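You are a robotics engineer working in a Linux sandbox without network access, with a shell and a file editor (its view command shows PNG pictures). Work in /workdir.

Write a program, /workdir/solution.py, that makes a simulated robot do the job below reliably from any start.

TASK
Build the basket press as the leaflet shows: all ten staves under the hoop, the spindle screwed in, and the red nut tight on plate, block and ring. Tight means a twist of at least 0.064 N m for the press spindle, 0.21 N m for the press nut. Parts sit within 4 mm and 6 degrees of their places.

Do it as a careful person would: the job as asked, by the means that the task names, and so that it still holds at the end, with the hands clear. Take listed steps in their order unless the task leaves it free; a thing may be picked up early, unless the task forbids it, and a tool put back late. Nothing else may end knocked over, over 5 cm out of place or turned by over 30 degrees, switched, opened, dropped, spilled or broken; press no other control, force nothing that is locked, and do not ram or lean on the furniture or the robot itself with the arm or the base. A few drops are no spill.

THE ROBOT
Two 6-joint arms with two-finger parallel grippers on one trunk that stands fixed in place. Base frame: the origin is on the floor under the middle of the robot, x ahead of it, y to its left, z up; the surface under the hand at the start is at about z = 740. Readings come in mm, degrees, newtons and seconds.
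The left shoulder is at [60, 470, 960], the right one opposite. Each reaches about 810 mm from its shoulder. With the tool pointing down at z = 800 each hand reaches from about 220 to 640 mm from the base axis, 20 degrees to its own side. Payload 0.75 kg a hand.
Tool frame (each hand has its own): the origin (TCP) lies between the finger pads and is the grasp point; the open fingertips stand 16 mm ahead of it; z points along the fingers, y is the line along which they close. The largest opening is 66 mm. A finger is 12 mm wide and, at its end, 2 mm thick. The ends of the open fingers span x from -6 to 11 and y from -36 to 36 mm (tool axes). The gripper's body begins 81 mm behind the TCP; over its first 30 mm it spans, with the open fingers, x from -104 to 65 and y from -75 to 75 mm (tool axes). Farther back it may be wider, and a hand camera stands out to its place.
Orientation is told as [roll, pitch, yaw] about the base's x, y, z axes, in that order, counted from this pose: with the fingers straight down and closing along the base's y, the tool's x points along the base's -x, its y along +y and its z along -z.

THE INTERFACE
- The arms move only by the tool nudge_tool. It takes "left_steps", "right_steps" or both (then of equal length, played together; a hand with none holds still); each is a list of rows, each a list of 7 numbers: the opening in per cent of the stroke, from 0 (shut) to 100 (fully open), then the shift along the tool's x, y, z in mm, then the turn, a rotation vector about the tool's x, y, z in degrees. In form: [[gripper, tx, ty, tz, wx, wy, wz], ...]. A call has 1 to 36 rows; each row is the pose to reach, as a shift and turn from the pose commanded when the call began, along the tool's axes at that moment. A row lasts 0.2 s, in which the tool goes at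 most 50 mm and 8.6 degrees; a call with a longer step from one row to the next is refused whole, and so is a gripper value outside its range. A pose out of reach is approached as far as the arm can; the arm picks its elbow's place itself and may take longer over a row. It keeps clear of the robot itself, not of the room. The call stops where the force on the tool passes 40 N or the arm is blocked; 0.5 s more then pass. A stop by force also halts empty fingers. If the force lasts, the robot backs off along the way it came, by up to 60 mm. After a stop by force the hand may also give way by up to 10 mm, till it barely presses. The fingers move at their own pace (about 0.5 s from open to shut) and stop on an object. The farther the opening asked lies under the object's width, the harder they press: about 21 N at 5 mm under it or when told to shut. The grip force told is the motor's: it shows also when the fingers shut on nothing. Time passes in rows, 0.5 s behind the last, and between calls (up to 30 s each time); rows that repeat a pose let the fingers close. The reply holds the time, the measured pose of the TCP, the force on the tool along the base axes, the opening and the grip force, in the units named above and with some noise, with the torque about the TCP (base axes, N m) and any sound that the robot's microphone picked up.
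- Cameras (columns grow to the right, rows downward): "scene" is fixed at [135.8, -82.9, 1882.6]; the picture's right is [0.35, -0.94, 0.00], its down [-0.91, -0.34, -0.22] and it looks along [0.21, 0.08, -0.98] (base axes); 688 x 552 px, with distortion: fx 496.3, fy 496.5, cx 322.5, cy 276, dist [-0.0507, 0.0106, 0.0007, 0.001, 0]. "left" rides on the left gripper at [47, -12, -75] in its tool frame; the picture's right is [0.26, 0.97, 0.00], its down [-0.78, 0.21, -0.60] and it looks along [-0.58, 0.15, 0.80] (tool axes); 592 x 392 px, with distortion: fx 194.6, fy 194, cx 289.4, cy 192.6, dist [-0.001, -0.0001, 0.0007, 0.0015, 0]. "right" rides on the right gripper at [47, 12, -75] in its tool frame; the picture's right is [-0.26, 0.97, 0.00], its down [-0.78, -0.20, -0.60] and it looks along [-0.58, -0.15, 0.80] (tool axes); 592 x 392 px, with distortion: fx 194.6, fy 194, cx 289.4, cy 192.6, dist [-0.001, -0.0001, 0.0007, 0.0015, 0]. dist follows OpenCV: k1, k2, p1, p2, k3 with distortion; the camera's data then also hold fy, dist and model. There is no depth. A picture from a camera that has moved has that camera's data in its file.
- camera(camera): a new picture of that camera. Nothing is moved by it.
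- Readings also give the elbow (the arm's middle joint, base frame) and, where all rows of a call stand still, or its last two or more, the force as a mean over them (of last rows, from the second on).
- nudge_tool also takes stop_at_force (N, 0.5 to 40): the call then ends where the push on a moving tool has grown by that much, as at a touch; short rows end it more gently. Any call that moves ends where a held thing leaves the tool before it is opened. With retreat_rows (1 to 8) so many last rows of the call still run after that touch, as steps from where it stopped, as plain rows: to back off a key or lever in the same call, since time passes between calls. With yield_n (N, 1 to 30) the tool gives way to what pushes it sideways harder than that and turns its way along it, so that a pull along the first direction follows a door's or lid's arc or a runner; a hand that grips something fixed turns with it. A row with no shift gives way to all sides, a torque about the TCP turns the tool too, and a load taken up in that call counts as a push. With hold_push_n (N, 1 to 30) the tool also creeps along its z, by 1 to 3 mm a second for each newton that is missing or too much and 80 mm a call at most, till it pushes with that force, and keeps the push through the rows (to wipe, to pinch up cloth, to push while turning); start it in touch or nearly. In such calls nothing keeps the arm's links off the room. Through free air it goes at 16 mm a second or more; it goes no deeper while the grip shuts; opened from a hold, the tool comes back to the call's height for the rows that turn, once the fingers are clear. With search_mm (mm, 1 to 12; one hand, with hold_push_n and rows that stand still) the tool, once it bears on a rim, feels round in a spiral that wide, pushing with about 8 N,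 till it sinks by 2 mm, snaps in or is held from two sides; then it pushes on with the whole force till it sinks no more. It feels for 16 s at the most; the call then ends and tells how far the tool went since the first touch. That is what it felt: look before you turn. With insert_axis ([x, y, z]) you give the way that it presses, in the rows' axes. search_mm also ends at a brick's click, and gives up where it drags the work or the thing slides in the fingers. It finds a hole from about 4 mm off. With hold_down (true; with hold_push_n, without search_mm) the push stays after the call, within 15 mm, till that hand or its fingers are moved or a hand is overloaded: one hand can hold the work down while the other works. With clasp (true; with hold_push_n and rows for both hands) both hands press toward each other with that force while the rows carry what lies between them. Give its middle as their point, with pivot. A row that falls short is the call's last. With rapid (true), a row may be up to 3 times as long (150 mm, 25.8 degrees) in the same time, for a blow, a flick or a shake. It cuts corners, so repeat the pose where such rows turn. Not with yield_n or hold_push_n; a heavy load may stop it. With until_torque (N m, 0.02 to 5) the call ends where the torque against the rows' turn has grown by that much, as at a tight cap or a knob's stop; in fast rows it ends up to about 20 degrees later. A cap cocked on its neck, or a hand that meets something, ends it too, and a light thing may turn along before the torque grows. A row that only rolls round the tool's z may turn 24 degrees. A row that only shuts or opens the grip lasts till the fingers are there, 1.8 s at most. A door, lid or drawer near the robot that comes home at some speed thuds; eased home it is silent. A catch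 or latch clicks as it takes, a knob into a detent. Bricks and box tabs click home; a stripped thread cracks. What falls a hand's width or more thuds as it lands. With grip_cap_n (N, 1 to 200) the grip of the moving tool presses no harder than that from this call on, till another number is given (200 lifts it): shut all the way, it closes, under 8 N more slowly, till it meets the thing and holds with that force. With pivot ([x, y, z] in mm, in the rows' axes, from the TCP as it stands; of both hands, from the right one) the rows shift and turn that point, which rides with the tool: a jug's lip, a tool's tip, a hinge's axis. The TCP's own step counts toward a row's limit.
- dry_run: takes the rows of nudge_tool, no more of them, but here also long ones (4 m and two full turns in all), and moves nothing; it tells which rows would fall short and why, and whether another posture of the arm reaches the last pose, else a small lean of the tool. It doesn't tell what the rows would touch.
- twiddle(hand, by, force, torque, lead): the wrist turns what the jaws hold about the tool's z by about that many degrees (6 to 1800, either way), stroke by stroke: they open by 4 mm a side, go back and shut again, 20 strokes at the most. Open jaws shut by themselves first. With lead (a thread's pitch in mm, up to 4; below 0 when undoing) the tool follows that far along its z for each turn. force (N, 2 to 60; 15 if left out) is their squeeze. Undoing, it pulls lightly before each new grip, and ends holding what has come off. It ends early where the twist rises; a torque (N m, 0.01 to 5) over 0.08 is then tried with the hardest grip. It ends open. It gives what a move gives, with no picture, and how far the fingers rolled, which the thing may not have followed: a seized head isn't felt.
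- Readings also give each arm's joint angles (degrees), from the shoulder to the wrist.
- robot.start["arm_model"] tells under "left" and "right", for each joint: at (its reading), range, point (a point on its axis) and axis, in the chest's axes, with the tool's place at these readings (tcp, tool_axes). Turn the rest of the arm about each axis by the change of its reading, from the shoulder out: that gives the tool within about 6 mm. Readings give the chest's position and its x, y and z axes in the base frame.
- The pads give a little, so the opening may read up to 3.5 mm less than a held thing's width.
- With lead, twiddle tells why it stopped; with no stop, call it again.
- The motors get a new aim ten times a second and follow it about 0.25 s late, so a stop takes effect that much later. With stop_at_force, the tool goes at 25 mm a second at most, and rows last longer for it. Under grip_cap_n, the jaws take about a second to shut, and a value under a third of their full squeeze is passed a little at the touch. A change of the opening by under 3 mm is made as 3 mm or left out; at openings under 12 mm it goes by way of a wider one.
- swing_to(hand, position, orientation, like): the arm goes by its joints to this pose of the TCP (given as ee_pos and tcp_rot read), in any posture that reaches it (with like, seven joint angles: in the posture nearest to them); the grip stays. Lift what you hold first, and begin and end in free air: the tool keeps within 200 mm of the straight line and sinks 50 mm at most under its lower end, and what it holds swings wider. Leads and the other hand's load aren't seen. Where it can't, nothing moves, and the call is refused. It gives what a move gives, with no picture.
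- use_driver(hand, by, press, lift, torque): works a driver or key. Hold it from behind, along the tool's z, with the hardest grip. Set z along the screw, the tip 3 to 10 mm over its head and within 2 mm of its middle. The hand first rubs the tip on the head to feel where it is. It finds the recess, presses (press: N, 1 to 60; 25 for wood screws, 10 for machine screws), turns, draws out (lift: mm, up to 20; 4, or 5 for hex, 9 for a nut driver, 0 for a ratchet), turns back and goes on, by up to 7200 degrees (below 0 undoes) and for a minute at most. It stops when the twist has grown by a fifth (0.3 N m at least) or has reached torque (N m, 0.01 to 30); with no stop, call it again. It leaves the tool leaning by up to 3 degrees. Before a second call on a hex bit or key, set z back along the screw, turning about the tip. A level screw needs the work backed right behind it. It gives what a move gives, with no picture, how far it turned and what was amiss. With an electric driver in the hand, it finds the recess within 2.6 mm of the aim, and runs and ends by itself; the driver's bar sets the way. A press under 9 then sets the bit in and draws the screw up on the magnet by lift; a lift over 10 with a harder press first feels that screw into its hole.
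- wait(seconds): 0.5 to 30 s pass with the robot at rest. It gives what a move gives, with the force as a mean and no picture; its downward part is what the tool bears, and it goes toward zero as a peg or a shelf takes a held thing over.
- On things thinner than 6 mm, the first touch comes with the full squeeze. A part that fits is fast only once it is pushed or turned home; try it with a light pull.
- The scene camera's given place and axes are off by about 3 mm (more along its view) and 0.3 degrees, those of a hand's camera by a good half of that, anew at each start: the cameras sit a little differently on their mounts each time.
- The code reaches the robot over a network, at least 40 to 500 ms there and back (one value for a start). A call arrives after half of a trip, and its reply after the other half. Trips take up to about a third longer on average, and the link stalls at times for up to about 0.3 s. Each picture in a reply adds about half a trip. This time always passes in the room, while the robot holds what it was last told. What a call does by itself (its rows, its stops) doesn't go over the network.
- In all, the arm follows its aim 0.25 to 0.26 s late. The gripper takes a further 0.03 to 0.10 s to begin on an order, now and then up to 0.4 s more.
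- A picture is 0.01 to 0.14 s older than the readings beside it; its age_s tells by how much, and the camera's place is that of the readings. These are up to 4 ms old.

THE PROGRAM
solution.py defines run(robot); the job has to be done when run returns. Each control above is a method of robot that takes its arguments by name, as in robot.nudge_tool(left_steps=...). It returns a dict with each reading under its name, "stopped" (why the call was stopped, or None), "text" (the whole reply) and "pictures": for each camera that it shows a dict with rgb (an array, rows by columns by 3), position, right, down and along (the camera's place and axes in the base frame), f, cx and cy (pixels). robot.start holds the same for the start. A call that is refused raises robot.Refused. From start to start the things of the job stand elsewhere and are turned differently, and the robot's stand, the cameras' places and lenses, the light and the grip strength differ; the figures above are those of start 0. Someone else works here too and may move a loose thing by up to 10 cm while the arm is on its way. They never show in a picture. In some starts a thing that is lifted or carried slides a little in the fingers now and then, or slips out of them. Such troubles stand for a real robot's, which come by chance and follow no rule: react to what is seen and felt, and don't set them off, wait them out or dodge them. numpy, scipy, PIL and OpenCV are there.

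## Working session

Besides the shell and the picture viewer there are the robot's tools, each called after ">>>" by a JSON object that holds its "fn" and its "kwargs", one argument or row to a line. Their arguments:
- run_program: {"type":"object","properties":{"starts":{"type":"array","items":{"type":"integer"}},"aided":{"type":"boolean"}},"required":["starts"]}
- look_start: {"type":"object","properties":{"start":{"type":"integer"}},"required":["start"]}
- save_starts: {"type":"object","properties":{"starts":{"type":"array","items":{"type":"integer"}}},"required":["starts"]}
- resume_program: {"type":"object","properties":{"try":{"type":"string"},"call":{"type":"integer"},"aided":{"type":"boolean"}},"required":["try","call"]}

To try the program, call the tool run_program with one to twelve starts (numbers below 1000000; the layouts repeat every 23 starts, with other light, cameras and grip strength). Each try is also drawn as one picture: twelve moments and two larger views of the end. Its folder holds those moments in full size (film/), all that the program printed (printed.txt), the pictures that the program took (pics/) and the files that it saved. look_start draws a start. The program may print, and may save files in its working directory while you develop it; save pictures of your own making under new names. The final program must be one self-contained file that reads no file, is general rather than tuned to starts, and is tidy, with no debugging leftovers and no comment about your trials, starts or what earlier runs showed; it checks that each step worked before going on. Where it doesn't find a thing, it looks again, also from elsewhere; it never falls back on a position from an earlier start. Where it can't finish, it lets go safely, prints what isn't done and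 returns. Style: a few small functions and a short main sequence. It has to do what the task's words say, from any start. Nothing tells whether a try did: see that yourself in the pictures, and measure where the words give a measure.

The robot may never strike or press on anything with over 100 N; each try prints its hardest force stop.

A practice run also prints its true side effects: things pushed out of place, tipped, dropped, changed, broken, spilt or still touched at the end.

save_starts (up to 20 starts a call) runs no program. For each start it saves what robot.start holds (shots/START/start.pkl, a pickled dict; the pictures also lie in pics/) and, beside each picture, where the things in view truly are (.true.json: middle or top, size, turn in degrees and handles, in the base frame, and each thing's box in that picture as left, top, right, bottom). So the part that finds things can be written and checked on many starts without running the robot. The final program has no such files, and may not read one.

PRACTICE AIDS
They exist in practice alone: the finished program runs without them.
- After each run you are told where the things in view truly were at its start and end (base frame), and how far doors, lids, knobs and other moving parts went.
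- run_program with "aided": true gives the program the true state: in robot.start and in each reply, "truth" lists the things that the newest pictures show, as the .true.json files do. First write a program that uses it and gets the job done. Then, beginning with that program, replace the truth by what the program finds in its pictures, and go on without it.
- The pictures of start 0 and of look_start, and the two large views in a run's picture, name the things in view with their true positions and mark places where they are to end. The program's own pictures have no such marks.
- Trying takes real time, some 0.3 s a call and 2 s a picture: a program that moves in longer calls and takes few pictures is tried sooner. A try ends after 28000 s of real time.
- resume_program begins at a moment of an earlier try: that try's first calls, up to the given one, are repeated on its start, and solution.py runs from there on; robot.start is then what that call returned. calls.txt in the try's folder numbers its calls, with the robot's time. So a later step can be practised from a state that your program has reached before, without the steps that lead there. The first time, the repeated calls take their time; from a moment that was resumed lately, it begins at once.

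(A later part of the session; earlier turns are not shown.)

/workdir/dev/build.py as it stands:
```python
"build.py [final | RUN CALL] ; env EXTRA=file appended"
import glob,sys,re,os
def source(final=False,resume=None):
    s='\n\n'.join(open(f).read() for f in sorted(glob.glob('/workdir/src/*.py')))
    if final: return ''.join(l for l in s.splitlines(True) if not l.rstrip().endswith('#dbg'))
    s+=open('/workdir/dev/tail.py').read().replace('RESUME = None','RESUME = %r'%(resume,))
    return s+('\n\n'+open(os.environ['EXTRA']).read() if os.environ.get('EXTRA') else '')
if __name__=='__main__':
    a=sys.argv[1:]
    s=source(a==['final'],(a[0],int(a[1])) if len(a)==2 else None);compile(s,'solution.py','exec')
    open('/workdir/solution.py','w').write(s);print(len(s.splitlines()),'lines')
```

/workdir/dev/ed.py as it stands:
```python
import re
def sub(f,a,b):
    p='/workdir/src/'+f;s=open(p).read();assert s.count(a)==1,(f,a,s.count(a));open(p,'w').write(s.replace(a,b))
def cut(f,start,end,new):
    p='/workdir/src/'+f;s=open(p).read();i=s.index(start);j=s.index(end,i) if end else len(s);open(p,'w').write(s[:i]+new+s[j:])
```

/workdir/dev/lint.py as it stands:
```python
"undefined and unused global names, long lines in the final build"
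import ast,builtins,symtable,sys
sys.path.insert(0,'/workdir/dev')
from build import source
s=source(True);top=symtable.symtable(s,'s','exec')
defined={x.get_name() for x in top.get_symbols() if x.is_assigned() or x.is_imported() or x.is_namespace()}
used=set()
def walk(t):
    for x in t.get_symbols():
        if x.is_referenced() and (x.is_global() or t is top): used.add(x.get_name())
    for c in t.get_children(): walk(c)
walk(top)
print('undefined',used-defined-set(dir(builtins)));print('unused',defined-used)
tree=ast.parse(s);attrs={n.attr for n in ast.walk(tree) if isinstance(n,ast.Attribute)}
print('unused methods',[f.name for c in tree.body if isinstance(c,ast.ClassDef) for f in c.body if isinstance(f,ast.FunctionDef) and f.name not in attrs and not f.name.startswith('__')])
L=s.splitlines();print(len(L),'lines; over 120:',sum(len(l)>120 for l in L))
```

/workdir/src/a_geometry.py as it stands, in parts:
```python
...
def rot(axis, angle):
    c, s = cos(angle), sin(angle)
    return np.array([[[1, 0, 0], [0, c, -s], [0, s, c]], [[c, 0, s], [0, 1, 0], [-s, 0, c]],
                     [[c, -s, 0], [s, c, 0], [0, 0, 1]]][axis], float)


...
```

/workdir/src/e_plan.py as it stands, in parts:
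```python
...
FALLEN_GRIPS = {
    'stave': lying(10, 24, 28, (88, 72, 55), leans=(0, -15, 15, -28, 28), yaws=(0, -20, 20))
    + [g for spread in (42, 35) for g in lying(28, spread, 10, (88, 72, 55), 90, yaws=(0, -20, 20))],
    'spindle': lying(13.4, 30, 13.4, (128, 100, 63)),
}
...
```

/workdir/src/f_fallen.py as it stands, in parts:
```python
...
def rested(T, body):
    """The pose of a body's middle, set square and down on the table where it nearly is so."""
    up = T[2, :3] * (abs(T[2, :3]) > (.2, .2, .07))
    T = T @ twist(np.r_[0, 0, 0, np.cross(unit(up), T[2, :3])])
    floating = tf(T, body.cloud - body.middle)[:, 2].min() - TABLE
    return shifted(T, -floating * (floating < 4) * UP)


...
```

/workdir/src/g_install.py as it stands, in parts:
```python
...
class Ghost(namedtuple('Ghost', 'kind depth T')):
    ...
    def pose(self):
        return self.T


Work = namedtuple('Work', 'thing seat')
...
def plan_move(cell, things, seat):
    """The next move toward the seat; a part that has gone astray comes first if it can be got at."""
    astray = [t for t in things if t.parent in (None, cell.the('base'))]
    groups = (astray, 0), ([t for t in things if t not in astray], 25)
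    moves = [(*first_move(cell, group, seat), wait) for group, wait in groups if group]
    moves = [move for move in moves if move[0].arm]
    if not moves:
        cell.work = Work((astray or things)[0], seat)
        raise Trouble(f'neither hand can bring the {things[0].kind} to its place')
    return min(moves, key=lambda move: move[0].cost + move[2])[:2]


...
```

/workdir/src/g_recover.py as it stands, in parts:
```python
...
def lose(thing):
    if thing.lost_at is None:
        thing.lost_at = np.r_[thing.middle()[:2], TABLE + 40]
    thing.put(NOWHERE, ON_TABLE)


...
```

```bash
cd /workdir && cat src/d_robot.py src/g_shove.py src/h_screw.py
```

```text
# ---------------------------------------------------------------- the robot

OPEN, EMPTY = 66., 1.2            # the widest opening, and one that holds nothing
GIVE = radians([.85, .4, .35, .75, .5, 0]) / 1000     # how far the joints yield to one N mm
STRETCH = 604.                    # the longest way from shoulder to wrist at which the elbow stays bent


class Trouble(Exception):
    """A step did not go as planned."""


def sag(side, q):
    """How far each joint hangs off its command, and the half width of its friction band around that."""
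    middle = radians(gravity_load(side, q) * [0, .79, .52, 4.3, 3.3, 8])
    return middle, radians([.16, .27, .38, .18, .3, .18]) + [0, .5 * abs(middle[1]), 0, 0, 0, 0]


def within_reach(side, T):
    """The tool pose, drawn toward the shoulder as far as it takes to keep the elbow from snapping through."""
    out = tf(T, (0, 0, -HAND_LENGTH)) - SHOULDER[side]
    return shifted(T, min(STRETCH - norm(out), 0) * unit(out))


class Arm:
    """Commands one arm so that its soft joints come to rest at the readings that are wanted."""

    def __init__(self, cell, side):
        self.cell, self.side, self.held, self.opening = cell, side, None, OPEN
        start = cell.robot.start
        self.link = Linkage(cell.belief, side, np.zeros(6))
        self.read(start)
        self.mount = inv(self.told(start)) @ camera_pose(start['pictures'][side])
        self.camera = Frame(cell.belief)
        self.camera.put(self.mount, (1, 1, 1.5, .12, .12, .12), self.link)
        self.guess_aim()

    @property
    def q(self):
        return self.link.q

    def told(self, reply):
        turn = Rotation.from_euler('xyz', reply[self.side + '_tcp_rot'], degrees=True)
        return pose(turn.as_matrix() @ DOWNWARD, reply[self.side + '_ee_pos'])

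    def read(self, reply):
        """Takes in the readings; the tool's pose sharpens the rounded joint angles."""
        q = radians(np.delete(reply[self.side + '_joint angles'], 2)) * JOINT_SIGN[self.side]
        T, F = self.told(reply), fk(self.side, q)
        weight = np.r_[[1 / 130] * 3, 1, 1, 1]
        A, miss = jacobian(self.side, q) * weight[:, None], np.r_[T[:3, 3] - F[:3, 3], rotvec(T[:3, :3] @ F[:3, :3].T)]
        self.link.note(q + np.linalg.solve(A.T @ A + np.eye(6), A.T @ (miss * weight)))
        self.width, self.force = reply[self.side + '_gripper_width'], np.array(reply[self.side + '_contact_force'])
        self.torque = reply[self.side + '_wrist_torque']

    def guess_aim(self):
        self.aim, self.play = self.q - sag(self.side, self.q)[0], np.zeros(6)

    def send(self, poses):
        """Commands these poses in turn."""
        poses = [within_reach(self.side, T) for T in poses]
        for i in range(0, len(poses), 36):
            rows = [inv(fk(self.side, self.aim)) @ T for T in poses[i:i + 36]]
            rows = [[self.opening / OPEN * 100, *T[:3, 3].tolist(), *np.degrees(rotvec(T[:3, :3])).round(5).tolist()]
                    for T in rows]
            reply = self.cell.nudge(self.side, rows)
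            self.aim = ik(self.side, poses[i + len(rows) - 1])
            if reply['stopped'] or 'out of reach' in reply['text']:
                self.guess_aim()
            if self.held and self.width < EMPTY:
                raise Trouble(f'the {self.held.kind} slipped from the fingers')
            if reply['stopped']:
                raise Trouble(reply['stopped'])

    def grip(self, opening):
        self.opening = min(opening, OPEN)
        self.send([fk(self.side, self.aim)] * 3)

    def shift(self, by):
        """Shifts the command alone, to take back a push."""
        if norm(by) > 2:
            self.send([shifted(fk(self.side, self.aim), by)])

    def follow(self, path):
        """Passes these joint readings, each joint led by its friction in the way that it moves."""
        before, play, poses = self.q, self.play, [fk(self.side, self.aim)]
        for last, q in zip([before, *path], path):
            middle, band = sag(self.side, q)
            play = np.clip(play + 10 * (q - last), -band, band)
            A, B = poses[-1], fk(self.side, q - middle + play)
            n = int(max(norm(B[:3, 3] - A[:3, 3]) / 45, norm(rotvec(A[:3, :3].T @ B[:3, :3])) / .14)) + 1
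            poses += [blend(A, B, (i + 1) / n) for i in range(n)]
        self.send(poses[1:])
        self.play = np.where(abs(self.q - before) > .008, play, np.clip(self.aim + middle - self.q, -band, band))

    def trace(self, poses, push=(0, 0, 0)):
        """Takes the tool through these true poses, or aims so far beyond them that it would push with that force."""
        path = [self.link.nearest(T) for T in poses]
        if any(q is None for q in path):
            raise Trouble(f'a place is out of the {self.side} arm\'s reach')
        self.follow([q + GIVE * (push @ jacobian(self.side, q)[:3]) for q in path])

    def line(self, T, step=10):
        A = self.link.pose()
        n = int(max(norm(T[:3, 3] - A[:3, 3]) / step, norm(rotvec(A[:3, :3].T @ T[:3, :3])) / .06)) + 1
        self.trace([blend(A, T, (i + 1) / n) for i in range(n)])

    def slide(self, point, shift):
        """Moves a point that rides with the hand by a small shift, without turning the command."""
        before, aim, play, rng = self.q, self.aim, self.play, np.random.default_rng(0)
        effect = jacobian(self.side, before, point)[:3]
        cause, band = np.linalg.inv(jacobian(self.side, aim))[:, :3], sag(self.side, before)[1]
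        poses, gone = [fk(self.side, aim)], np.zeros(3)
        for move in np.linspace(gone, shift, int(norm(shift) / 3) + 3)[1:]:
            best = want = move - gone
            for spread in (6, 3, 1.5, .7, .3, .1):
                shifts = np.r_[[best, 0 * best], best + rng.normal(size=(300, 3)) * spread]
                led = shifts @ cause.T + play
                result = (led - np.clip(led, -band, band)) @ effect.T
                i = ((((result - want) * [1, 1, .4]) ** 2).sum(1) + .002 * ((shifts - want) ** 2).sum(1)).argmin()
                best = shifts[i]
            gone, play = gone + result[i], np.clip(led[i], -band, band)
            poses.append(shifted(poses[-1], best))
        self.send(poses[1:])
        moved, led = self.q - before, self.aim - aim
        self.play = np.where((abs(moved) > .0015) & (moved * led > 0), np.sign(moved) * band,
                             np.clip(self.play + led - moved, -band, band))

    def settle(self, point, goal, tolerance=.5):
        """Brings a point, given in the tool's frame, to the goal, going by the readings."""
        for _ in range(3):
            at = tf(self.link.pose(), point)
            if norm((goal - at) * [1, 1, .4]) > tolerance:
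                self.slide(at, goal - at)


class Cell:
    """The robot, the things on its table, and what is known about them."""

    def __init__(self, robot):
        self.robot, self.belief, self.things, self.fitted, self.fences = robot, Belief(), [], [], []
        self.arms = [Arm(self, side) for side in SHOULDER]
        self.overhead = Frame(self.belief)
        self.overhead.put(camera_pose(robot.start['pictures']['scene']), (2.5, 2.5, 5, .25, .25, .25))
        self.work, self.failed_grips, self.rng = None, [], np.random.default_rng(0)
        for kind in ('base', 'leaflet', 'rack', 'hoop', 'plate', 'nut', 'holder', 'block', 'ring'):
            self.add(kind)
        for slot in SLOTS:
            self.add('stave', self.the('rack'), slot, 18)
        self.add('spindle', self.the('holder'), flat(0, 0, 6), 34)

    def other(self, arm):
        return self.arms[arm is self.arms[0]]

    def add(self, kind, parent=None, local=NOWHERE, depth=0.):
        """A new thing: far away until it is found, or in its place in a parent."""
        thing = Thing(self.belief, kind)
        thing.put(local, np.multiply(IN_SEAT[kind], .5), parent)
        thing.depth = depth
        self.things.append(thing)

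    def every(self, kind):
        return [thing for thing in self.things if thing.kind == kind]

    def the(self, kind):
        return self.every(kind)[0]

    def kit(self, thing):
        return [thing] + [t for t in self.things if t.parent is thing]

    def standing(self):
        return [t for t in self.things if not isinstance(t.parent, Linkage)]

    def landmarks(self):
        return [t for t in self.standing() if t.kind != 'leaflet']

    def nudge(self, side, rows):
        try:
            reply = self.robot.nudge_tool(**{side + '_steps': rows})
        except self.robot.Refused as refusal:
            raise Trouble(f'a move was refused: {refusal}') from refusal
        for arm in self.arms:
            arm.read(reply)
        return reply

    def view(self, arm=None, picture=None):
        """A new picture from that arm's camera, or from the scene camera."""
        if picture is None:
            name = arm.side if arm else 'scene'
            picture = self.robot.camera(camera=name)['pictures'][name]
            q = ik(arm.side, camera_pose(picture) @ inv(arm.mount)) if arm else None
            if q is not None and abs(q - arm.q).max() < .1:
                arm.link.note(q)
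        stances = {each.link: (each.q, each.width) for each in self.arms}
        return View(picture, arm.camera if arm else self.overhead, self.things, stances)
# ---------------------------------------------------------------- pushing a fallen part into the open

RUN_UP = 16.                      # how far behind the part the fingertips are set down


def shoves(cell, thing):
    """Pushes that bring a lying part nearer and into the open: their gain, starting point and shift."""
    solids = [(t.body, inv(t.pose())) for t in cell.standing() if t is not thing]
    solids += [(body, inv(T)) for body, T in [STAND, *cell.fences]]
    cloud, axis = tf(thing.pose(), thing.body.cloud), tf(thing.pose(), np.linspace(0, thing.body.high * UP, 4))
    middle, along = np.r_[thing.middle()[:2], cloud[:, 2].min() + 3.5], heading(thing.pose()[:, 2])

    def room(points, limit):
        return min(body.distance(tf(back, points), limit) for body, back in solids)

    def worth(points):
        reach = min(norm((points.mean(0) - shoulder)[:2]) for shoulder in SHOULDER.values())
        return np.mean([room(point[None], 100) for point in points]) - .4 * max(reach - 400, 0)

    floor = min(room(cloud + 2 * UP, 2) - 2.5, -1)
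    for side, skew in product(evenly(4), radians(range(-25, 26, 5))):
        normal, way = rot(2, along + side)[:, 0], rot(2, along + side + skew)[:, 0]
        behind = ((middle - cloud) @ normal).max()
        start = middle - behind * normal + min(behind, 14) * (normal - way) - RUN_UP * way
        for length in range(10, 181, 10):
            if room(cloud + length * way + 2 * UP, 2) < floor:
                break
            if length % 30 == 0:
                yield worth(axis + length * way) - worth(axis) - length * abs(skew) / 8, start, (length + RUN_UP) * way


def plan_shove(cell, thing):
    """The arm, and the tool poses through which its shut fingers push the part; None if that is of no use."""
    spaces = [[Space(cell, arm, other_at_rest(cell, arm), without) for without in ([], [thing])] for arm in cell.arms]
    attitudes = sorted(product(range(-40, 41, 20), range(0, 51, 10), range(-90, 91, 30)), key=norm)
    for gain, start, by in sorted((s for s in shoves(cell, thing) if s[0] > 5), key=lambda s: -s[0]):
        for (turn, tilt, roll), (before, during) in product(attitudes, spaces):
            arm = before.arm
            R = leaning(heading(start + by / 2 - SHOULDER[arm.side]) + radians(turn), radians(tilt), radians(roll))
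            tool = pose(R, start - R @ (np.mean(PAD), 0, TIP) + abs(R[2, 0]) * np.ptp(PAD) / 2 * UP)
            poses = [shifted(tool, step) for step in line_points(0 * by, by, 15)]
            if max(strain(ik(arm.side, T)) for T in (tool, poses[-1])) < 20 and all(
                    (q := arm.link.solve(T)) is not None and (before if T is poses[0] else during).gap(q, 0, 2) > 1.5
                    for T in poses) and before.way_out(tool, 0, 45) is not None:
                return arm, poses


def shove(cell, thing, seat):
    """Pushes a lying part to a better place, and finds it there. Returns whether there was a way to."""
    plan = None if thing.parent or thing.lost_at is not None or thing.upright() else plan_shove(cell, thing)
    if plan:
        (arm, poses), cell.work = plan, Work(thing, seat)
        by = poses[-1][:3, 3] - poses[0][:3, 3]
        say('shove', arm.side, thing.middle(), poses[0][:3, 3], poses[0][:3, 2], by, now(cell))  #dbg
        reach_for(cell, arm, thing, inv(thing.pose()) @ poses[0], 0)
        offset = arm.link.pose()[:3, 3] - poses[0][:3, 3]
        arm.trace([shifted(T, offset - 2 * UP) for T in poses[1:]])
        say('  shoved', arm.link.pose()[:3, 3] - poses[-1][:3, 3], arm.force)  #dbg
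        T = shifted(thing.pose(), by - RUN_UP / 2 * unit(by))
        thing.put(T, np.multiply(ON_TABLE, 2), None, pose(p=tf(T, thing.body.middle)))
        recover(cell)
    return bool(plan)
# ---------------------------------------------------------------- screwing

PITCH = 2.
SPINDLE_TWIST = .064                                  # N m
NUT_PUSH = 10.                                        # N on a wing, which makes .35 N m or more
DRAG = 7.                                             # N that the joints' friction feigns at the most
SPINDLE_HOME, NUT_HOME = FLOOR - 10, FLOOR + 120      # heights of their feet over the table when tight
NUT_PLAY = (.3, .3, 1, .2, .2, 12)                    # how well its place is known after a stroke
CRANK, WING = 38., 17.5                               # where a finger pushes on a wing: radius and height
ABOVE = 42.                                           # how high the fingers are lifted to pass over the wings
FIRST, LAST = radians(275), radians(45)               # bearings between which a stroke on the nut runs


def axle_seat(cell, height, mouth=0, drops=(0,), sweep=0):
    return Seat(cell.the('base'), flat(0, 0, FLOOR + height), evenly(72 if sweep else 24), mouth, drops, radians(sweep))


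def height_of(cell, thing):
    return (inv(cell.the('base').pose()) @ thing.pose())[2, 3]


def widest_stroke(cell, spindle):
    """Hand, grip and directions of the fingers (falling) for the longest stroke on the spindle."""
    best, foot = (-np.inf,), spindle.pose()[:3, 3]
    for arm in cell.arms:
        space, ahead = Space(cell, arm, other_at_rest(cell, arm)), heading(foot - SHOULDER[arm.side])
        for grip in GRIPS['spindle']:
            angles = []
            for angle in ahead + radians(np.arange(90, -91, -5)):
                q = arm.link.solve(flat(*foot, angle) @ grip.tool)
                angles = angles[-20:] + [angle] if strain(q) < 12 and space.gap(q, grip.spread, 6) > 5 else []
                merit, middle = len(angles) - grip.cost / 2, flat(*foot, (angles or [0])[len(angles) // 2]) @ grip.tool
                if merit > best[0] and (not angles or space.way_out(middle, grip.spread, 45) is not None):
                    best = merit, arm, grip, angles
    if len(best[3]) < 7:
        raise Trouble('neither hand can turn the spindle')
    return best[1:]


def screw_spindle(cell, spindle):
    """Turns the spindle stroke by stroke till it is down and the jaws slip on it."""
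    arm, grip, angles = widest_stroke(cell, spindle)
    say('strokes', arm.side, len(angles) * 5 - 5, describe(Plan(0, arm, grip, None, None)), now(cell))  #dbg
    base, middle, due = cell.the('base'), angles[len(angles) // 2], (height_of(cell, spindle) - SPINDLE_HOME) / PITCH
    angles, twists = np.linspace(angles[0], angles[-1], len(angles) // 3 + 1), []

    def tool(angle):
        return flat(*spindle.pose()[:3, 3], angle) @ grip.tool

    def direction():
        return middle + (heading((arm.link.pose() @ inv(grip.tool))[:, 0]) - middle + pi) % (2 * pi) - pi

    reach_for(cell, arm, spindle, inv(spindle.pose()) @ tool(middle), grip.spread)
    while not twists or due > .5 or due > -1.7 and min(twists[-2:]) < np.median(twists) + SPINDLE_TWIST:
        arm.trace([tool(angle) for angle in angles[::-1] if angle > direction()] or [tool(angles[0])])
        arm.settle(np.zeros(3), tool(angles[0])[:3, 3], 2.5)
        close_on(arm, grip, 'spindle')
        first = direction()
        arm.trace([tool(angle) for angle in angles[1:]])
        due -= (first - direction()) / (2 * pi)
        spindle.put(flat(0, 0, SPINDLE_HOME + PITCH * max(due, 0)), IN_SEAT['spindle'], base)
        twists.append(arm.torque[2])
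        say('  stroke %.2f' % due, arm.width, arm.force, arm.torque, truth(cell, spindle))  #dbg
        arm.grip(grip.spread)
    arm.trace([tool(angle) for angle in angles[::-1] if angle < middle] + [tool(middle)])
    leave(cell, arm)
    confirm(cell, spindle, axle_seat(cell, SPINDLE_HOME - FLOOR), 0, [arm])


class Crank(namedtuple('Crank', 'arm ahead tilt')):
    """A way to push the nut's wings round with shut fingers. Bearings count from the direction ahead."""

    def tool(self, nut, bearing, lift=0.):
        azimuth = self.ahead + np.interp(bearing, (LAST, FIRST), radians([-22, 28]))
        radius = CRANK + 5 * min(cos(bearing), 0) ** 2        # on the near side the fingers' inner edge pushes
        at = nut.pose()[:3, 3] + rot(2, self.ahead + bearing) @ (radius, 0, lift)
        return pose(p=at) @ pinch(azimuth, self.tilt + self.tilt / 8 * cos(bearing), 0, WING)

    def bearing(self, nut):
        """Where the fingers cross the height of the wings."""
        tool = self.arm.link.pose()
        at = (tool @ inv(pinch(heading(tool[:, 2]), np.arccos(-tool[2, 2]), 0, WING)) - nut.pose())[:3, 3]
        return (heading(at) - self.ahead) % (2 * pi)

    def onward(self, nut):
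        return -rot(2, self.ahead + self.bearing(nut))[:, 1]

    def push(self, nut):
        return -self.arm.force @ self.onward(nut)


def best_crank(cell, nut):
    best, least, lifts = None, np.inf, (NUT_HOME - height_of(cell, nut), ABOVE)
    for arm in cell.arms:
        space = Space(cell, arm, other_at_rest(cell, arm), [nut])
        for turn, tilt in product(range(-30, 31, 10), range(15, 66, 5)):
            crank = Crank(arm, heading(nut.pose()[:3, 3] - SHOULDER[arm.side]) + radians(turn), radians(tilt))
            postures = [arm.link.solve(crank.tool(nut, b, lift)) for b in np.linspace(LAST, FIRST, 9) for lift in lifts]
            cost = max(map(strain, postures)) + ((tilt - 25) / 8) ** 2
            if cost < least and min(space.gap(q, 0, 5) for q in postures[::2]) > 3:
                best, least = crank, cost
    if best is None:
        raise Trouble('neither hand can turn the nut')
    return best


def bear_on(crank, nut, drag):
    """Pushes ever harder on a wing that holds the fingers back. Returns whether the nut is tight."""
    force, at, net = 3, crank.bearing(nut), 0
    with suppress(Trouble):
        while at > LAST + radians(10) and force < 3 * NUT_PUSH and net < NUT_PUSH:
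            crank.arm.trace([crank.tool(nut, at - radians(3))], force * crank.onward(nut))
            before, at = at, crank.bearing(nut)
            force += 1 if at > before - radians(6) else 0
            net = max(net, crank.push(nut) - np.interp(at, *zip(*sorted(drag.items()))))
            say('  push %.0f at %.0f %.1f net %.1f' % (force, np.degrees(at), crank.push(nut), net), crank.arm.force, truth(crank.arm.cell, nut))  #dbg
    return net > .8 * NUT_PUSH


def push_wing(crank, nut, bearings, drag):
    """Pushes a wing on step by step. Returns whether the nut is tight.

    drag gathers, by bearing, the push that the joints' friction feigns while the nut turns freely.
    """
    for bearing in bearings:
        crank.arm.trace([crank.tool(nut, bearing + radians(a)) for a in (5, 0)])
        if crank.bearing(nut) > bearing + radians(11) or crank.push(nut) > drag.get(bearing, DRAG) + 4:
            return bear_on(crank, nut, drag)
        drag[bearing] = min(drag.get(bearing, np.inf), crank.push(nut))
    return False


def find_wing(cell, crank, nut):
    """Looks at the nut. Returns the bearing at which the fingers go down behind a wing, and the way left to screw."""
    base = cell.the('base')
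    places = [(nut.local() @ flat(0, 0, 0, a), NUT_PLAY, base) for a in radians(range(0, 180, 20))]
    if guess(sight(cell, [crank.arm], base, nut)[0], nut, places, .65) < SEEN:
        raise Trouble('the nut is not where it was')
    entry = FIRST - (FIRST - radians(40) + crank.ahead - heading(nut.pose()[:, 0])) % pi
    say('  entry %.0f height %.1f' % (np.degrees(entry), height_of(cell, nut) - NUT_HOME), truth(cell, nut))  #dbg
    return entry, height_of(cell, nut) - NUT_HOME


def screw_nut(cell, nut):
    """Pushes the nut's wings round, half a turn a stroke, till it is down and tight."""
    crank, base, tight = best_crank(cell, nut), cell.the('base'), False
    arm, steps, drag = crank.arm, np.arange(LAST, FIRST, radians(10))[::-1], {0: DRAG, 2 * pi: DRAG}
    say('crank', arm.side, np.degrees(crank[1:]), now(cell))  #dbg
    park(cell, cell.other(arm))
    leave(cell, arm)
    arm.grip(0)
    approach(cell, arm, crank.tool(nut, LAST, ABOVE), 6)
    arm.line(crank.tool(nut, LAST, ABOVE))
    for _ in range(24):
        entry, height = find_wing(cell, crank, nut)
        loose, bearings = height > 3.5, steps[steps < entry - .05]
        if tight and not loose:
            return
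        arm.trace([crank.tool(nut, bearing, ABOVE) for bearing in np.linspace(LAST, entry, 9)]
                  + [crank.tool(nut, entry, lift) for lift in np.linspace(ABOVE, 0, 4)[1:]])
        if loose:
            arm.trace([crank.tool(nut, bearing) for bearing in bearings[:-1]])
        tight = push_wing(crank, nut, bearings[-1:] if loose else bearings, drag)
        finger = crank.bearing(nut)
        back = min(finger + .25, FIRST)
        arm.trace([crank.tool(nut, back, lift) for lift in np.linspace(0, ABOVE, 4)]
                  + [crank.tool(nut, bearing, ABOVE) for bearing in np.linspace(back, LAST, 9) if finger > LAST + .2])
        yaw = crank.ahead + finger - radians(18) - heading(base.pose()[:, 0])
        nut.put(flat(0, 0, NUT_HOME + max(height - PITCH / 2, 0), yaw), NUT_PLAY, base)
    raise Trouble('the nut is not tight')
```

```bash
cd /workdir && export OMP_NUM_THREADS=1 OPENBLAS_NUM_THREADS=1 && python3 - <<'E'
import sys; sys.path.insert(0,'dev')
from ed import *
sub('f_fallen.py','''    """The pose of a body's middle, set square and down on the table where it nearly is so."""
''','''    """The pose of a body's middle, foot downmost, set square and down on the table where it nearly is so."""
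    T = T @ pose(rot(0, pi * (T[2, 2] < 0)))
''')
sub('g_install.py','''        cell.work = Work((astray or things)[0], seat)
        raise''','''        cell.work = Work((astray or things)[0], seat)
        if cell.work.thing.parent is None and cell.work.thing.kind in FALLEN_GRIPS:
            lose(cell.work.thing)                 # it may have been seen wrongly
        raise''')
E
python3 dev/lint.py; ls runs/057_start121/ | head -40; cat dev/y33.py
```

```text
undefined set()
unused {'run'}
unused methods []
2430 lines; over 120: 0
calls.txt
ck0000.pkl
ck0044.pkl
ck0085.pkl
ck0118.pkl
ck0152.pkl
ck0193.pkl
ck0224.pkl
ck0319.pkl
ck0402.pkl
ck0438.pkl
ck0478.pkl
ck0510.pkl
ck0554.pkl
ck0575.pkl
ck0595.pkl
ck0598.pkl
ck0603.pkl
ck0608.pkl
ck0613.pkl
film
film.png
log.pkl
o.txt
pics
printed.txt
solution.py
start.pkl
"y33.py RUN:CALL...: the first find after a mishap, with the current source"
from replay import *
import io,contextlib
for a in sys.argv[1:]:
    run,ck=a.split(':');ck=int(ck);out=[]
    def patch(ns):
        cur={};import build;exec(compile(build.source(),'cur','exec'),cur)
        for name in ('rests','find','overturned'):
            import types;f=cur[name];ns[name]=types.FunctionType(f.__code__,ns,name,f.__defaults__)
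        ns['PROPPED']=eval(os.environ.get('PR','0')) or cur['PROPPED']
        fd=ns['find'];ns['inspect']=lambda *a:[];ns['say']=lambda *a:a[0]=='  find' and out.append(' '.join('%.2f'%t[0] for t in a[2]))
        def find(cell,thing,views):
            ok=fd(cell,thing,views);T=thing.pose()
            out.append('%s %s mid %s tilt %.0f %s'%(thing.kind,ok,thing.middle().round(),np.degrees(np.arccos(T[2,2].clip(-1,1))),ns['truth'](cell,thing)));raise Stop
        ns['find']=find
    with contextlib.redirect_stdout(io.StringIO()): replay(run,ck,ck+200,patch=patch)
    print(a,*out,sep='\n  ',flush=True)
```

```bash
cd /workdir && python3 dev/build.py 057_start121 575
```

```text
2592 lines
```

>>> {"fn": "resume_program", "kwargs": {
  "try": "057_start121",
  "call": 575
}}

```text
start 121: the program ran to its end; ended at 1974 s after 448 calls; force stops 0; side effects: none; picture: runs/058_start121/film.png
truly, at the start (base frame, mm): oak stave middle [577.0, 419.0, 800.0], turned -112.0 degrees; oak stave middle [562.0, 380.0, 800.0], turned -112.0 degrees; oak stave middle [546.0, 341.0, 800.0], turned -112.0 degrees; oak stave middle [531.0, 302.0, 800.0], turned -112.0 degrees; oak stave middle [515.0, 263.0, 800.0], turned -112.0 degrees; oak stave middle [652.0, 389.0, 800.0], turned -112.0 degrees; oak stave middle [636.0, 350.0, 800.0], turned -112.0 degrees; oak stave middle [620.0, 311.0, 800.0], turned -112.0 degrees; oak stave middle [605.0, 272.0, 800.0], turned -112.0 degrees; oak stave middle [589.0, 233.0, 800.0], turned -112.0 degrees; basket hoop middle [363.0, 8.0, 749.0], turned 80.0 degrees; press plate middle [583.0, -101.0, 784.0], turned -105.0 degrees; pressure block middle [434.0, -310.0, 751.0], turned -60.0 degrees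; thrust ring middle [526.0, -233.0, 745.0], turned -64.0 degrees; press spindle middle [580.0, -318.0, 819.0], turned -121.0 degrees; press nut middle [412.0, 213.0, 753.0], turned -21.0 degrees
truly, at the end (base frame, mm): oak stave middle [527.0, 90.0, 832.0], turned 19.0 degrees; oak stave middle [590.0, 67.0, 832.0], turned -54.0 degrees; oak stave middle [563.0, 90.0, 832.0], turned -17.0 degrees; oak stave middle [599.0, 36.0, 832.0], turned 90.0 degrees; oak stave middle [499.0, 68.0, 832.0], turned -126.0 degrees; oak stave middle [528.0, -16.0, 832.0], turned 162.0 degrees; oak stave middle [488.0, 35.0, 832.0], turned 90.0 degrees; oak stave middle [589.0, 3.0, 832.0], turned 54.0 degrees; oak stave middle [500.0, 3.0, 832.0], turned -54.0 degrees; oak stave middle [562.0, -16.0, 832.0], turned -162.0 degrees; basket hoop middle [545.0, 36.0, 876.0], turned 140.0 degrees; press plate middle [545.0, 35.0, 826.0], turned -147.0 degrees; pressure block middle [544.0, 35.0, 881.0], turned 81.0 degrees; thrust ring middle [545.0, 35.0, 897.0], turned 26.0 degrees; press nut middle [545.0, 35.0, 915.0], turned -160.0 degrees; pressure gauge middle [468.0, 520.0, 790.0], turned -90.0 degrees
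The press is built.
```

```bash
cd /workdir; head -48 runs/058_start121/o.txt | cut -c1-200; echo ======; grep -n -B22 -A16 "TROUBLE" runs/057_start111/o.txt | cut -c1-200
```

```text
 575 STEP starting the spindle t=0 cpu=1
 582     fit base 19 0.58* 0.58 r582:0.59/300
 584     fit base 19 0.66* 0.66 r584:0.67/486
 586     fit base 19 0.65* 0.67 r586:0.68/430
 589     fit base 19 0.50* 0.52 0.47 l589:0.47/417
 592     fit base 19 0.56* 0.58 l592:0.60/206
 594     fit base 19 0.60* 0.60 l594:0.61/421
 595     guess spindle 0.85*
 595   searched 0.85 None [374.2   0.5 813.1] [ 0. -0.  1.] 
 595 plan spindle L0/w13/t30/z137/d0 to seat t=1128 cpu=36
 596   approach left [-11.9  22.1  43.3]
 598     fit base 18 0.64* 0.67 l598:0.68/360
 598     fit spindle 1 0.81* l598:0.91/43
 600     fit base 18 0.69* 0.71 l600:0.72/280
 600     fit spindle 1 0.87* l600:0.95/57
 604   gripped 13.2 miss [-0.3 -0.3 -0.3] [ 0.1  0.1 -0.2]
 606   leave left [ 0.  0. 36.]
 608     fit spindle 1 0.88* l608:0.98/43
 608   in hand [-0.7  0.1 -0.8  0.2 -0.8 -0.1] 
 612     fit base 18 0.59* 0.59 l611:0.58/491 r612:0.61/497
 612     fit spindle 1 0.75* r612:0.83/47
 612   shown [-1.8  0.2 -1.2  0.1  0.1 -0.1] 
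 613   approach left [ 0.  0. 12.]
 615     fit base 12 0.55* 0.67* l615:0.68/315
 615     fit spindle 1 0.69* l615:0.77/44
 620     fit base 12 0.70* 0.69 l619:0.65/313 r620:0.75/295
 620     fit spindle 1 0.50* 0.61* r620:0.85/13
 620   align [-2.1  1.  -1.5  0.1  0.6  0.4] 
 624   down [-0.3  0.   5. ] 0.0 [ 6.  -4.5 -2. ]
 625   down [ 1.  -1.9  4.3] 4.3 [ 5.3 -3.9  0.2]
 626   down [ 2.  -2.6  4.2] 9.2 [ 2.4 -1.4  4.5]
 628   pulled [-0.8  2.1  2.8] [  1.   -2.7 -15.3] 
 630   leave left [-8.6 30.4 56.8]
 633     fit base 12 0.68* 0.69 l632:0.65/312 r633:0.75/307
 633     guess spindle 0.59* 0.64
 633   placed [ 0.1  0.   0.  -0.2  0.1 -0. ] 
 633 STEP ['screwing the spindle in'] t=1233 cpu=52
 633 strokes left 100 L0/w13/t40/z137 t=1233 cpu=59
 635   approach left [ 0.  0. 50.]
 637     fit base 13 0.52* 0.60* l637:0.61/316
 639     fit base 13 0.59* 0.65 l639:0.65/419
 646   stroke 4.22 13.2 [-2.9 -1.2  0.3] [0.07, -0.18, 0.05] 
 650   stroke 3.95 13.2 [-2.7  0.6 -0.7] [-0.1, -0.2, 0.06] 
 654   stroke 3.67 13.2 [-2.3 -0.1 -2.1] [0.04, -0.17, 0.09] 
 658   stroke 3.39 13.2 [-3.  -0.9 -3.2] [-0.15, -0.24, 0.08] 
 662   stroke 3.12 13.2 [-4.1  1.7 -0.1] [-0.08, -0.13, 0.04] 
 666   stroke 2.84 13.0 [-2.5 -0.3 -2.7] [-0.01, -0.1, 0.14] 
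 670   stroke 2.57 13.0 [-1.3  0.8 -2.7] [-0.01, -0.06, 0.11] 
======
489- 595   align [-2.2 -1.8 -1.1 -0.2  0.8 -0.3] 
490- 600     fit base 12 0.72* 0.72 r599:0.76/370 l600:0.69/277
491- 600     fit spindle 1 0.42* 0.42 0.37 l600:0.50/14
492- 600   align [ 1.  -0.6 -0.7 -0.2  0.  -0.1] 
493- 604   down [ 0.4  1.5 11.3] 1.9 [ 3.3  2.8 -1.5]
494- 605   down [-0.7  1.2 10.4] 2.0 [ 3.8  4.5 -2.1]
495- 606   down [ 1.6  1.4 11.5] 4.1 [ 1.8  1.8 -0.8]
496- 607   down [-0.2 -0.8  9.7] 3.3 [-1.6 -1.2 -3.1]
497- 608   down [1.9 1.7 8.4] 7.0 [-3.5 -2.7 -1.9]
498- 609   down [2.2 2.2 4.3] 0.9 [-2.2 -3.2 -0.4]
499- 610   down [4.  4.3 3.8] 5.4 [-0.6  0.5 -0.5]
500- 611   down [5.  5.7 0.9] 1.9 [-0.5  0.2  1.9]
501- 612   down [5.4 6.  0.9] 3.7 [-2.8 -2.7  3.6]
502- 613   down [6.4 7.1 1.1] 5.8 [ 1.1 -0.5  4.2]
503- 614   down [6.8 7.4 1.2] 8.1 [-2.  -1.6  5.1]
504- 615   down [7.4 8.1 1.5] 10.5 [-1.5 -2.6  5.1]
505- 617   pulled [ 4.4 -6.6 21.1] [-4.8 -5.6 -3.1] 
506- 621     fit base 12 0.75* r620:0.79/358 l621:0.71/277
507- 621     fit spindle 1 0.39* 0.53* 0.44 l621:0.62/13
508- 621   align [ 2.5 -1.5 -1.4  0.1 -1.4 -0.2] 
509- 626     fit base 12 0.74* r625:0.77/357 l626:0.71/280
510- 626     fit spindle 1 0.30* 0.50* 0.33 l626:0.50/10
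511: 626 TROUBLE the spindle has turned in the fingers t=1290 cpu=183
512- 626   leave right [ 0.  0. 36.]
513- 631     fit base 18 0.74* r630:0.80/528 l631:0.67/439
514- 631     fit spindle 1 0.74* l631:0.82/45
515- 631   shown [  9.4   0.8  -5.2  -0.2 -18.7   0.4] 
516- 632   approach right [ 0.  0. 12.]
517- 634     fit base 17 0.70* 0.73 r634:0.74/304
518- 634     fit holder 1 0.47* 0.56* r634:0.82/11
519- 634     fit spindle 1 0.88* r634:0.98/45
520- 640     fit base 17 0.74* r639:0.75/314 l640:0.75/157
521- 640     fit holder 1 0.73* r639:0.85/13 l640:0.77/52
522- 640     fit spindle 1 0.62* 0.63 l640:0.76/25
523- 640   align [-0.  -2.   5.8 -0.   0.1 -0.4] 
524- 645     fit base 17 0.74* r644:0.75/301 l645:0.73/154
525- 645     fit holder 1 0.69* 0.76 r644:0.83/18 l645:0.80/51
526- 645     fit spindle 1 0.62* 0.69 l645:0.81/27
527- 645   align [ 0.4 -1.9  0.2 -0.3  0.6 -0.3] 
```

```bash
cd /workdir && grep -n -B24 -A26 "TROUBLE" runs/057_start115/o.txt | cut -d: -f2- | cut -c1-180 | sed 's/^[0-9]*-//'
```

```text
0.66/380 l566:0.54/282
0.64/14
 566   align [-0.8  1.2 -1.6  0.2 -0.3 -0.4] 
 570   down [1.9 0.9 7.3] 2.0 [ 0.9  2.  -1. ]
 571   down [2.5 0.7 5.9] 5.6 [ 0.1  0.5 -0.5]
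 572   down [3.1 1.6 3.3] 8.1 [ 0.1 -0.3  0.8]
 573   down [4.5 3.1 3.4] 12.4 [ 0.  -0.2  2.8]
 575   pulled [-0.8 -2.9  7.5] [ 3.3  5.3 -3.6] 
 576   pulled [-1.9 -4.4 12.7] [ 0.2  1.8 -3.4] 
0.67/367 l580:0.53/287
0.54/13
 580   align [-1.4  0.1 -0.2 -0.   0.4 -0.3] 
0.71/362 l583:0.55/283
0.54/13
 583   align [ 0.4 -0.4  1.   0.1 -0.2 -0.3] 
 587   down [0.4 1.1 7.7] 2.3 [ 2.3  1.3 -0.3]
 588   down [1.1 2.3 4.3] 1.6 [ 0.1 -0.1  1.3]
 589   down [2.2 3.4 3.5] 5.8 [ 0.  -0.6  2.6]
 590   down [3.6 4.8 3.3] 10.1 [-1.3  0.5  4.4]
 592   pulled [-1.3 -0.9  1.3] [ 14.3  13.5 -14.7] 
 594   leave right [-39.1  -7.   30.3]
0.75/309 l597:0.60/288
 597     guess spindle 0.62* 0.69*
 597   placed [ 0.1 -0.1 -5.9 -0.   0.1 -0. ] 
 597 TROUBLE the spindle is not in its place t=1415 cpu=209
0.53/19
0.69/522
0.73/658
0.73/560
0.51/330
0.56/432
0.58/666
 620     guess spindle 0.63* 0.36 0.35 0.35 0.39 0.35 0.34 0.40 0.42 0.30 0.40 0.49 0.43 0.37 0.42 0.46 0.39 0.32 0.32 0.29 0.30 0.41 0.36 0.33 0.35 0.20 0.22 0.14 0.18 0.37 0.
 620   searched 0.63 base [538.2  38.  854.3] [0. 0. 1.] 
 620 STEP ['screwing the spindle in'] t=1521 cpu=257
 620 strokes left 100 L0/w13/t40/z137 t=1521 cpu=262
 621   approach left [ 0.  0. 50.]
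0.58/301
0.57/421
 633   stroke 4.23 12.9 [-1.7 -0.8  0.1] [0.07, -0.15, 0.06] 
 637   stroke 3.95 12.9 [-2.1 -0.6  0.4] [0.03, -0.16, 0.03] 
 641   stroke 3.68 12.9 [-2.9  0.9  0.3] [0.01, -0.21, 0.07] 
 645   stroke 3.40 12.7 [-2.6 -0.9  0. ] [-0.07, -0.21, 0.05] 
 649   stroke 3.12 12.9 [-1.8  0.2  0.5] [-0.1, -0.18, 0.05] 
 653   stroke 2.84 12.9 [-3.1  1.4  0.9] [0.03, -0.19, 0.07] 
 657   stroke 2.57 12.7 [-1.6  0.8  0.8] [0.04, -0.11, 0.06] 
 661   stroke 2.29 12.9 [-2.  -0.4  0.2] [-0.04, -0.21, 0.08] 
 665   stroke 2.01 12.7 [-2.  -0.1  0.1] [-0.1, -0.22, 0.08] 
 669   stroke 1.74 12.7 [-1.6 -0.4  0.4] [0.02, -0.16, 0.02] 
 673   stroke 1.46 12.9 [-3.4  1.6 -0.2] [0.02, -0.22, 0.09] 
 677   stroke 1.18 12.9 [-3.2  0.6  0.2] [-0.03, -0.21, 0.06] 
 681   stroke 0.90 12.7 [-2.7  0.4 -0.2] [-0.06, -0.17, 0.11] 
 685   stroke 0.63 12.9 [-3.1 -0.8 -0.4] [0.05, -0.13, 0.08] 
 689   stroke 0.35 12.9 [-1.6 -0.5 -0.2] [-0.03, -0.16, 0.07] 
 693   stroke 0.07 13.0 [-4.2  1.9 -0.4] [0.07, -0.23, 0.22] 
 697   stroke -0.20 13.0 [-4.4  1.7 -0.8] [-0.02, -0.21, 0.18] 
 699   leave left [-25.2  19.3  38.6]
0.66/331
 701     guess spindle 0.36* 0.50*
 701   placed [-0.2 -0.2 -0.8  0.  -0.  -0. ] 
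 701 STEP ['the plate'] t=1776 cpu=268
 701 plan plate R9/w42/t50/z91/d28 to seat t=1776 cpu=270
 704   approach right [ 0.  0. 50.]
0.92/86
0.93/124
 714   gripped 41.2 miss [-0.8 -0.3 -1.2] [-0.7 -0.4 -0.3]
 716   leave right [ 0.  0. 36.]
0.88/127
 718   in hand [-0.4 -0.1 -0.8  0.  -1.  -0. ] 
 718   approach right [ 0.  0. 12.]
0.67/36
0.93/127
0.47/180
 725 TROUBLE the place for the plate is not where it was t=1834 cpu=275
 725   leave right [ 0.  0. 36.]
0.63/332 l731:0.53/404
0.91/127
0.62/106
 731   shown [-1.2  0.  -1.6  0.1  0.4 -0.1] 
 732   approach right [ 0.  0. 12.]
0.73/161
0.93/127
0.66/163 l740:0.57/102
0.90/127
0.56/108
 740   align [-1.7  4.9 -0.1  1.1  0.8  0.2] 
0.75/161 l745:0.57/96
0.88/127
0.62/110
 745   align [-2.1  0.8 -0.7  0.6  2.4  0.2] 
0.71/154 l750:0.60/103
0.91/127
0.64/108
 750   align [ 2.6  3.6 -0.   0.7 -0.3 -0. ] 
0.70/157 l755:0.56/96
0.90/126
0.58/110
 755   align [ 0.1  1.9  1.2  0.5 -1.7  0. ] 
 759   down [-0.5  0.8  0.8] 1.6 [-1.6  0.1  4.7]
 760   down [-1.5  1.4 -0.2] 2.4 [-1.3  1.9  6.2]
-
 796   down [-0.1 -0.2 96.2] 2.2 [ 3.1  4.7 -1.3]
 797   down [-0.5 -0.7 89. ] 0.0 [ 3.9  5.6 -1. ]
 798   down [-0.1 -0.7 85.1] 1.1 [2.7 4.2 0.1]
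 799   down [ 0.3  0.1 77.6] 4.5 [0.9 2.  0.2]
 800   down [ 1.2  0.2 67.6] 2.0 [1.4 1.6 0.5]
 801   down [ 2.5  0.6 61.9] 8.3 [1.6 1.7 3.2]
 802   down [ 3.4  1.  52.9] 3.0 [1.4 1.2 3.1]
 803   down [ 3.7  1.5 41. ] 0.1 [3.7 3.8 4.2]
 804   down [ 4.   2.  29.3] 0.3 [3.  2.8 2.8]
 805   down [ 4.3  2.  17.2] 0.0 [3.1 4.9 2.7]
 806   down [4.1 2.  4.5] 0.0 [2.5 4.1 1.7]
 807   down [ 4.1  1.9 -1.1] 0.0 [3.4 2.6 2.6]
0.74/223 l809:0.50/175
0.86/59
0.50/18
 809   height 34.9 owed 0.0 
 810   leave right [ 0.  0. 36.]
0.85/324 l813:0.54/194
 813     guess plate 0.67* 0.78*
 813   placed [-0.5 -0.2  1.2  0.1 -0.2  0. ] 
 813 STEP ['the block'] t=2054 cpu=307
 813 plan block R7/w52/t40/z24/d3 to seat t=2054 cpu=308
 815   approach right [ 0.  0. 50.]
0.08/85
 818 TROUBLE the block is not where it was t=2078 cpu=309
0.15/47
 821   leave right [  0.   0. 100.]
 842   find block [(0.74, [258.0, -366.0]), (0.66, [258.0, -366.0]), (0.3, [258.0, -340.0]), (0.29, [258.0, -340.0]), (0.23, [660.0, 2.0]), (0.32, [660.0, 2.0]), (0.31, [246.0,
 842 plan block R2/w52/t10/z22/d1 to [300.   0. 740.] t=2146 cpu=323
 843   approach right [ 7.5 -4.3 49.2]
0.65/62
0.70/84
 854   gripped 50.3 miss [-0.2  0.3 -0. ] [ 0.7  0.3 -0. ]
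 855   leave right [ 0.  0. 36.]
0.73/75
 857   in hand [-1.2 -0.2  0.2 -0.1  2.2  0. ] 
 857   approach right [ 0.  0. 12.]
0.71/219
0.78/73
0.75/218 l864:0.60/293
0.73/73
0.60/25
 864   align [-1.4  0.7 -1.  -0.1  0.4 -0.1] 
 868   down [0.7 0.9 0.3] 1.3 [-1.8 -2.7  0.8]
0.73/215 l870:0.59/294
0.71/73
0.54/26
 870   height 0.5 owed 1.3 
 871   leave right [-3.8 -6.8 35.2]
0.73/291 l874:0.59/299
 874     guess block 0.51* 0.49
```

```bash
cd /workdir && python3 dev/build.py && cp -r src /tmp/src_bak_14
```

```text
2592 lines
```

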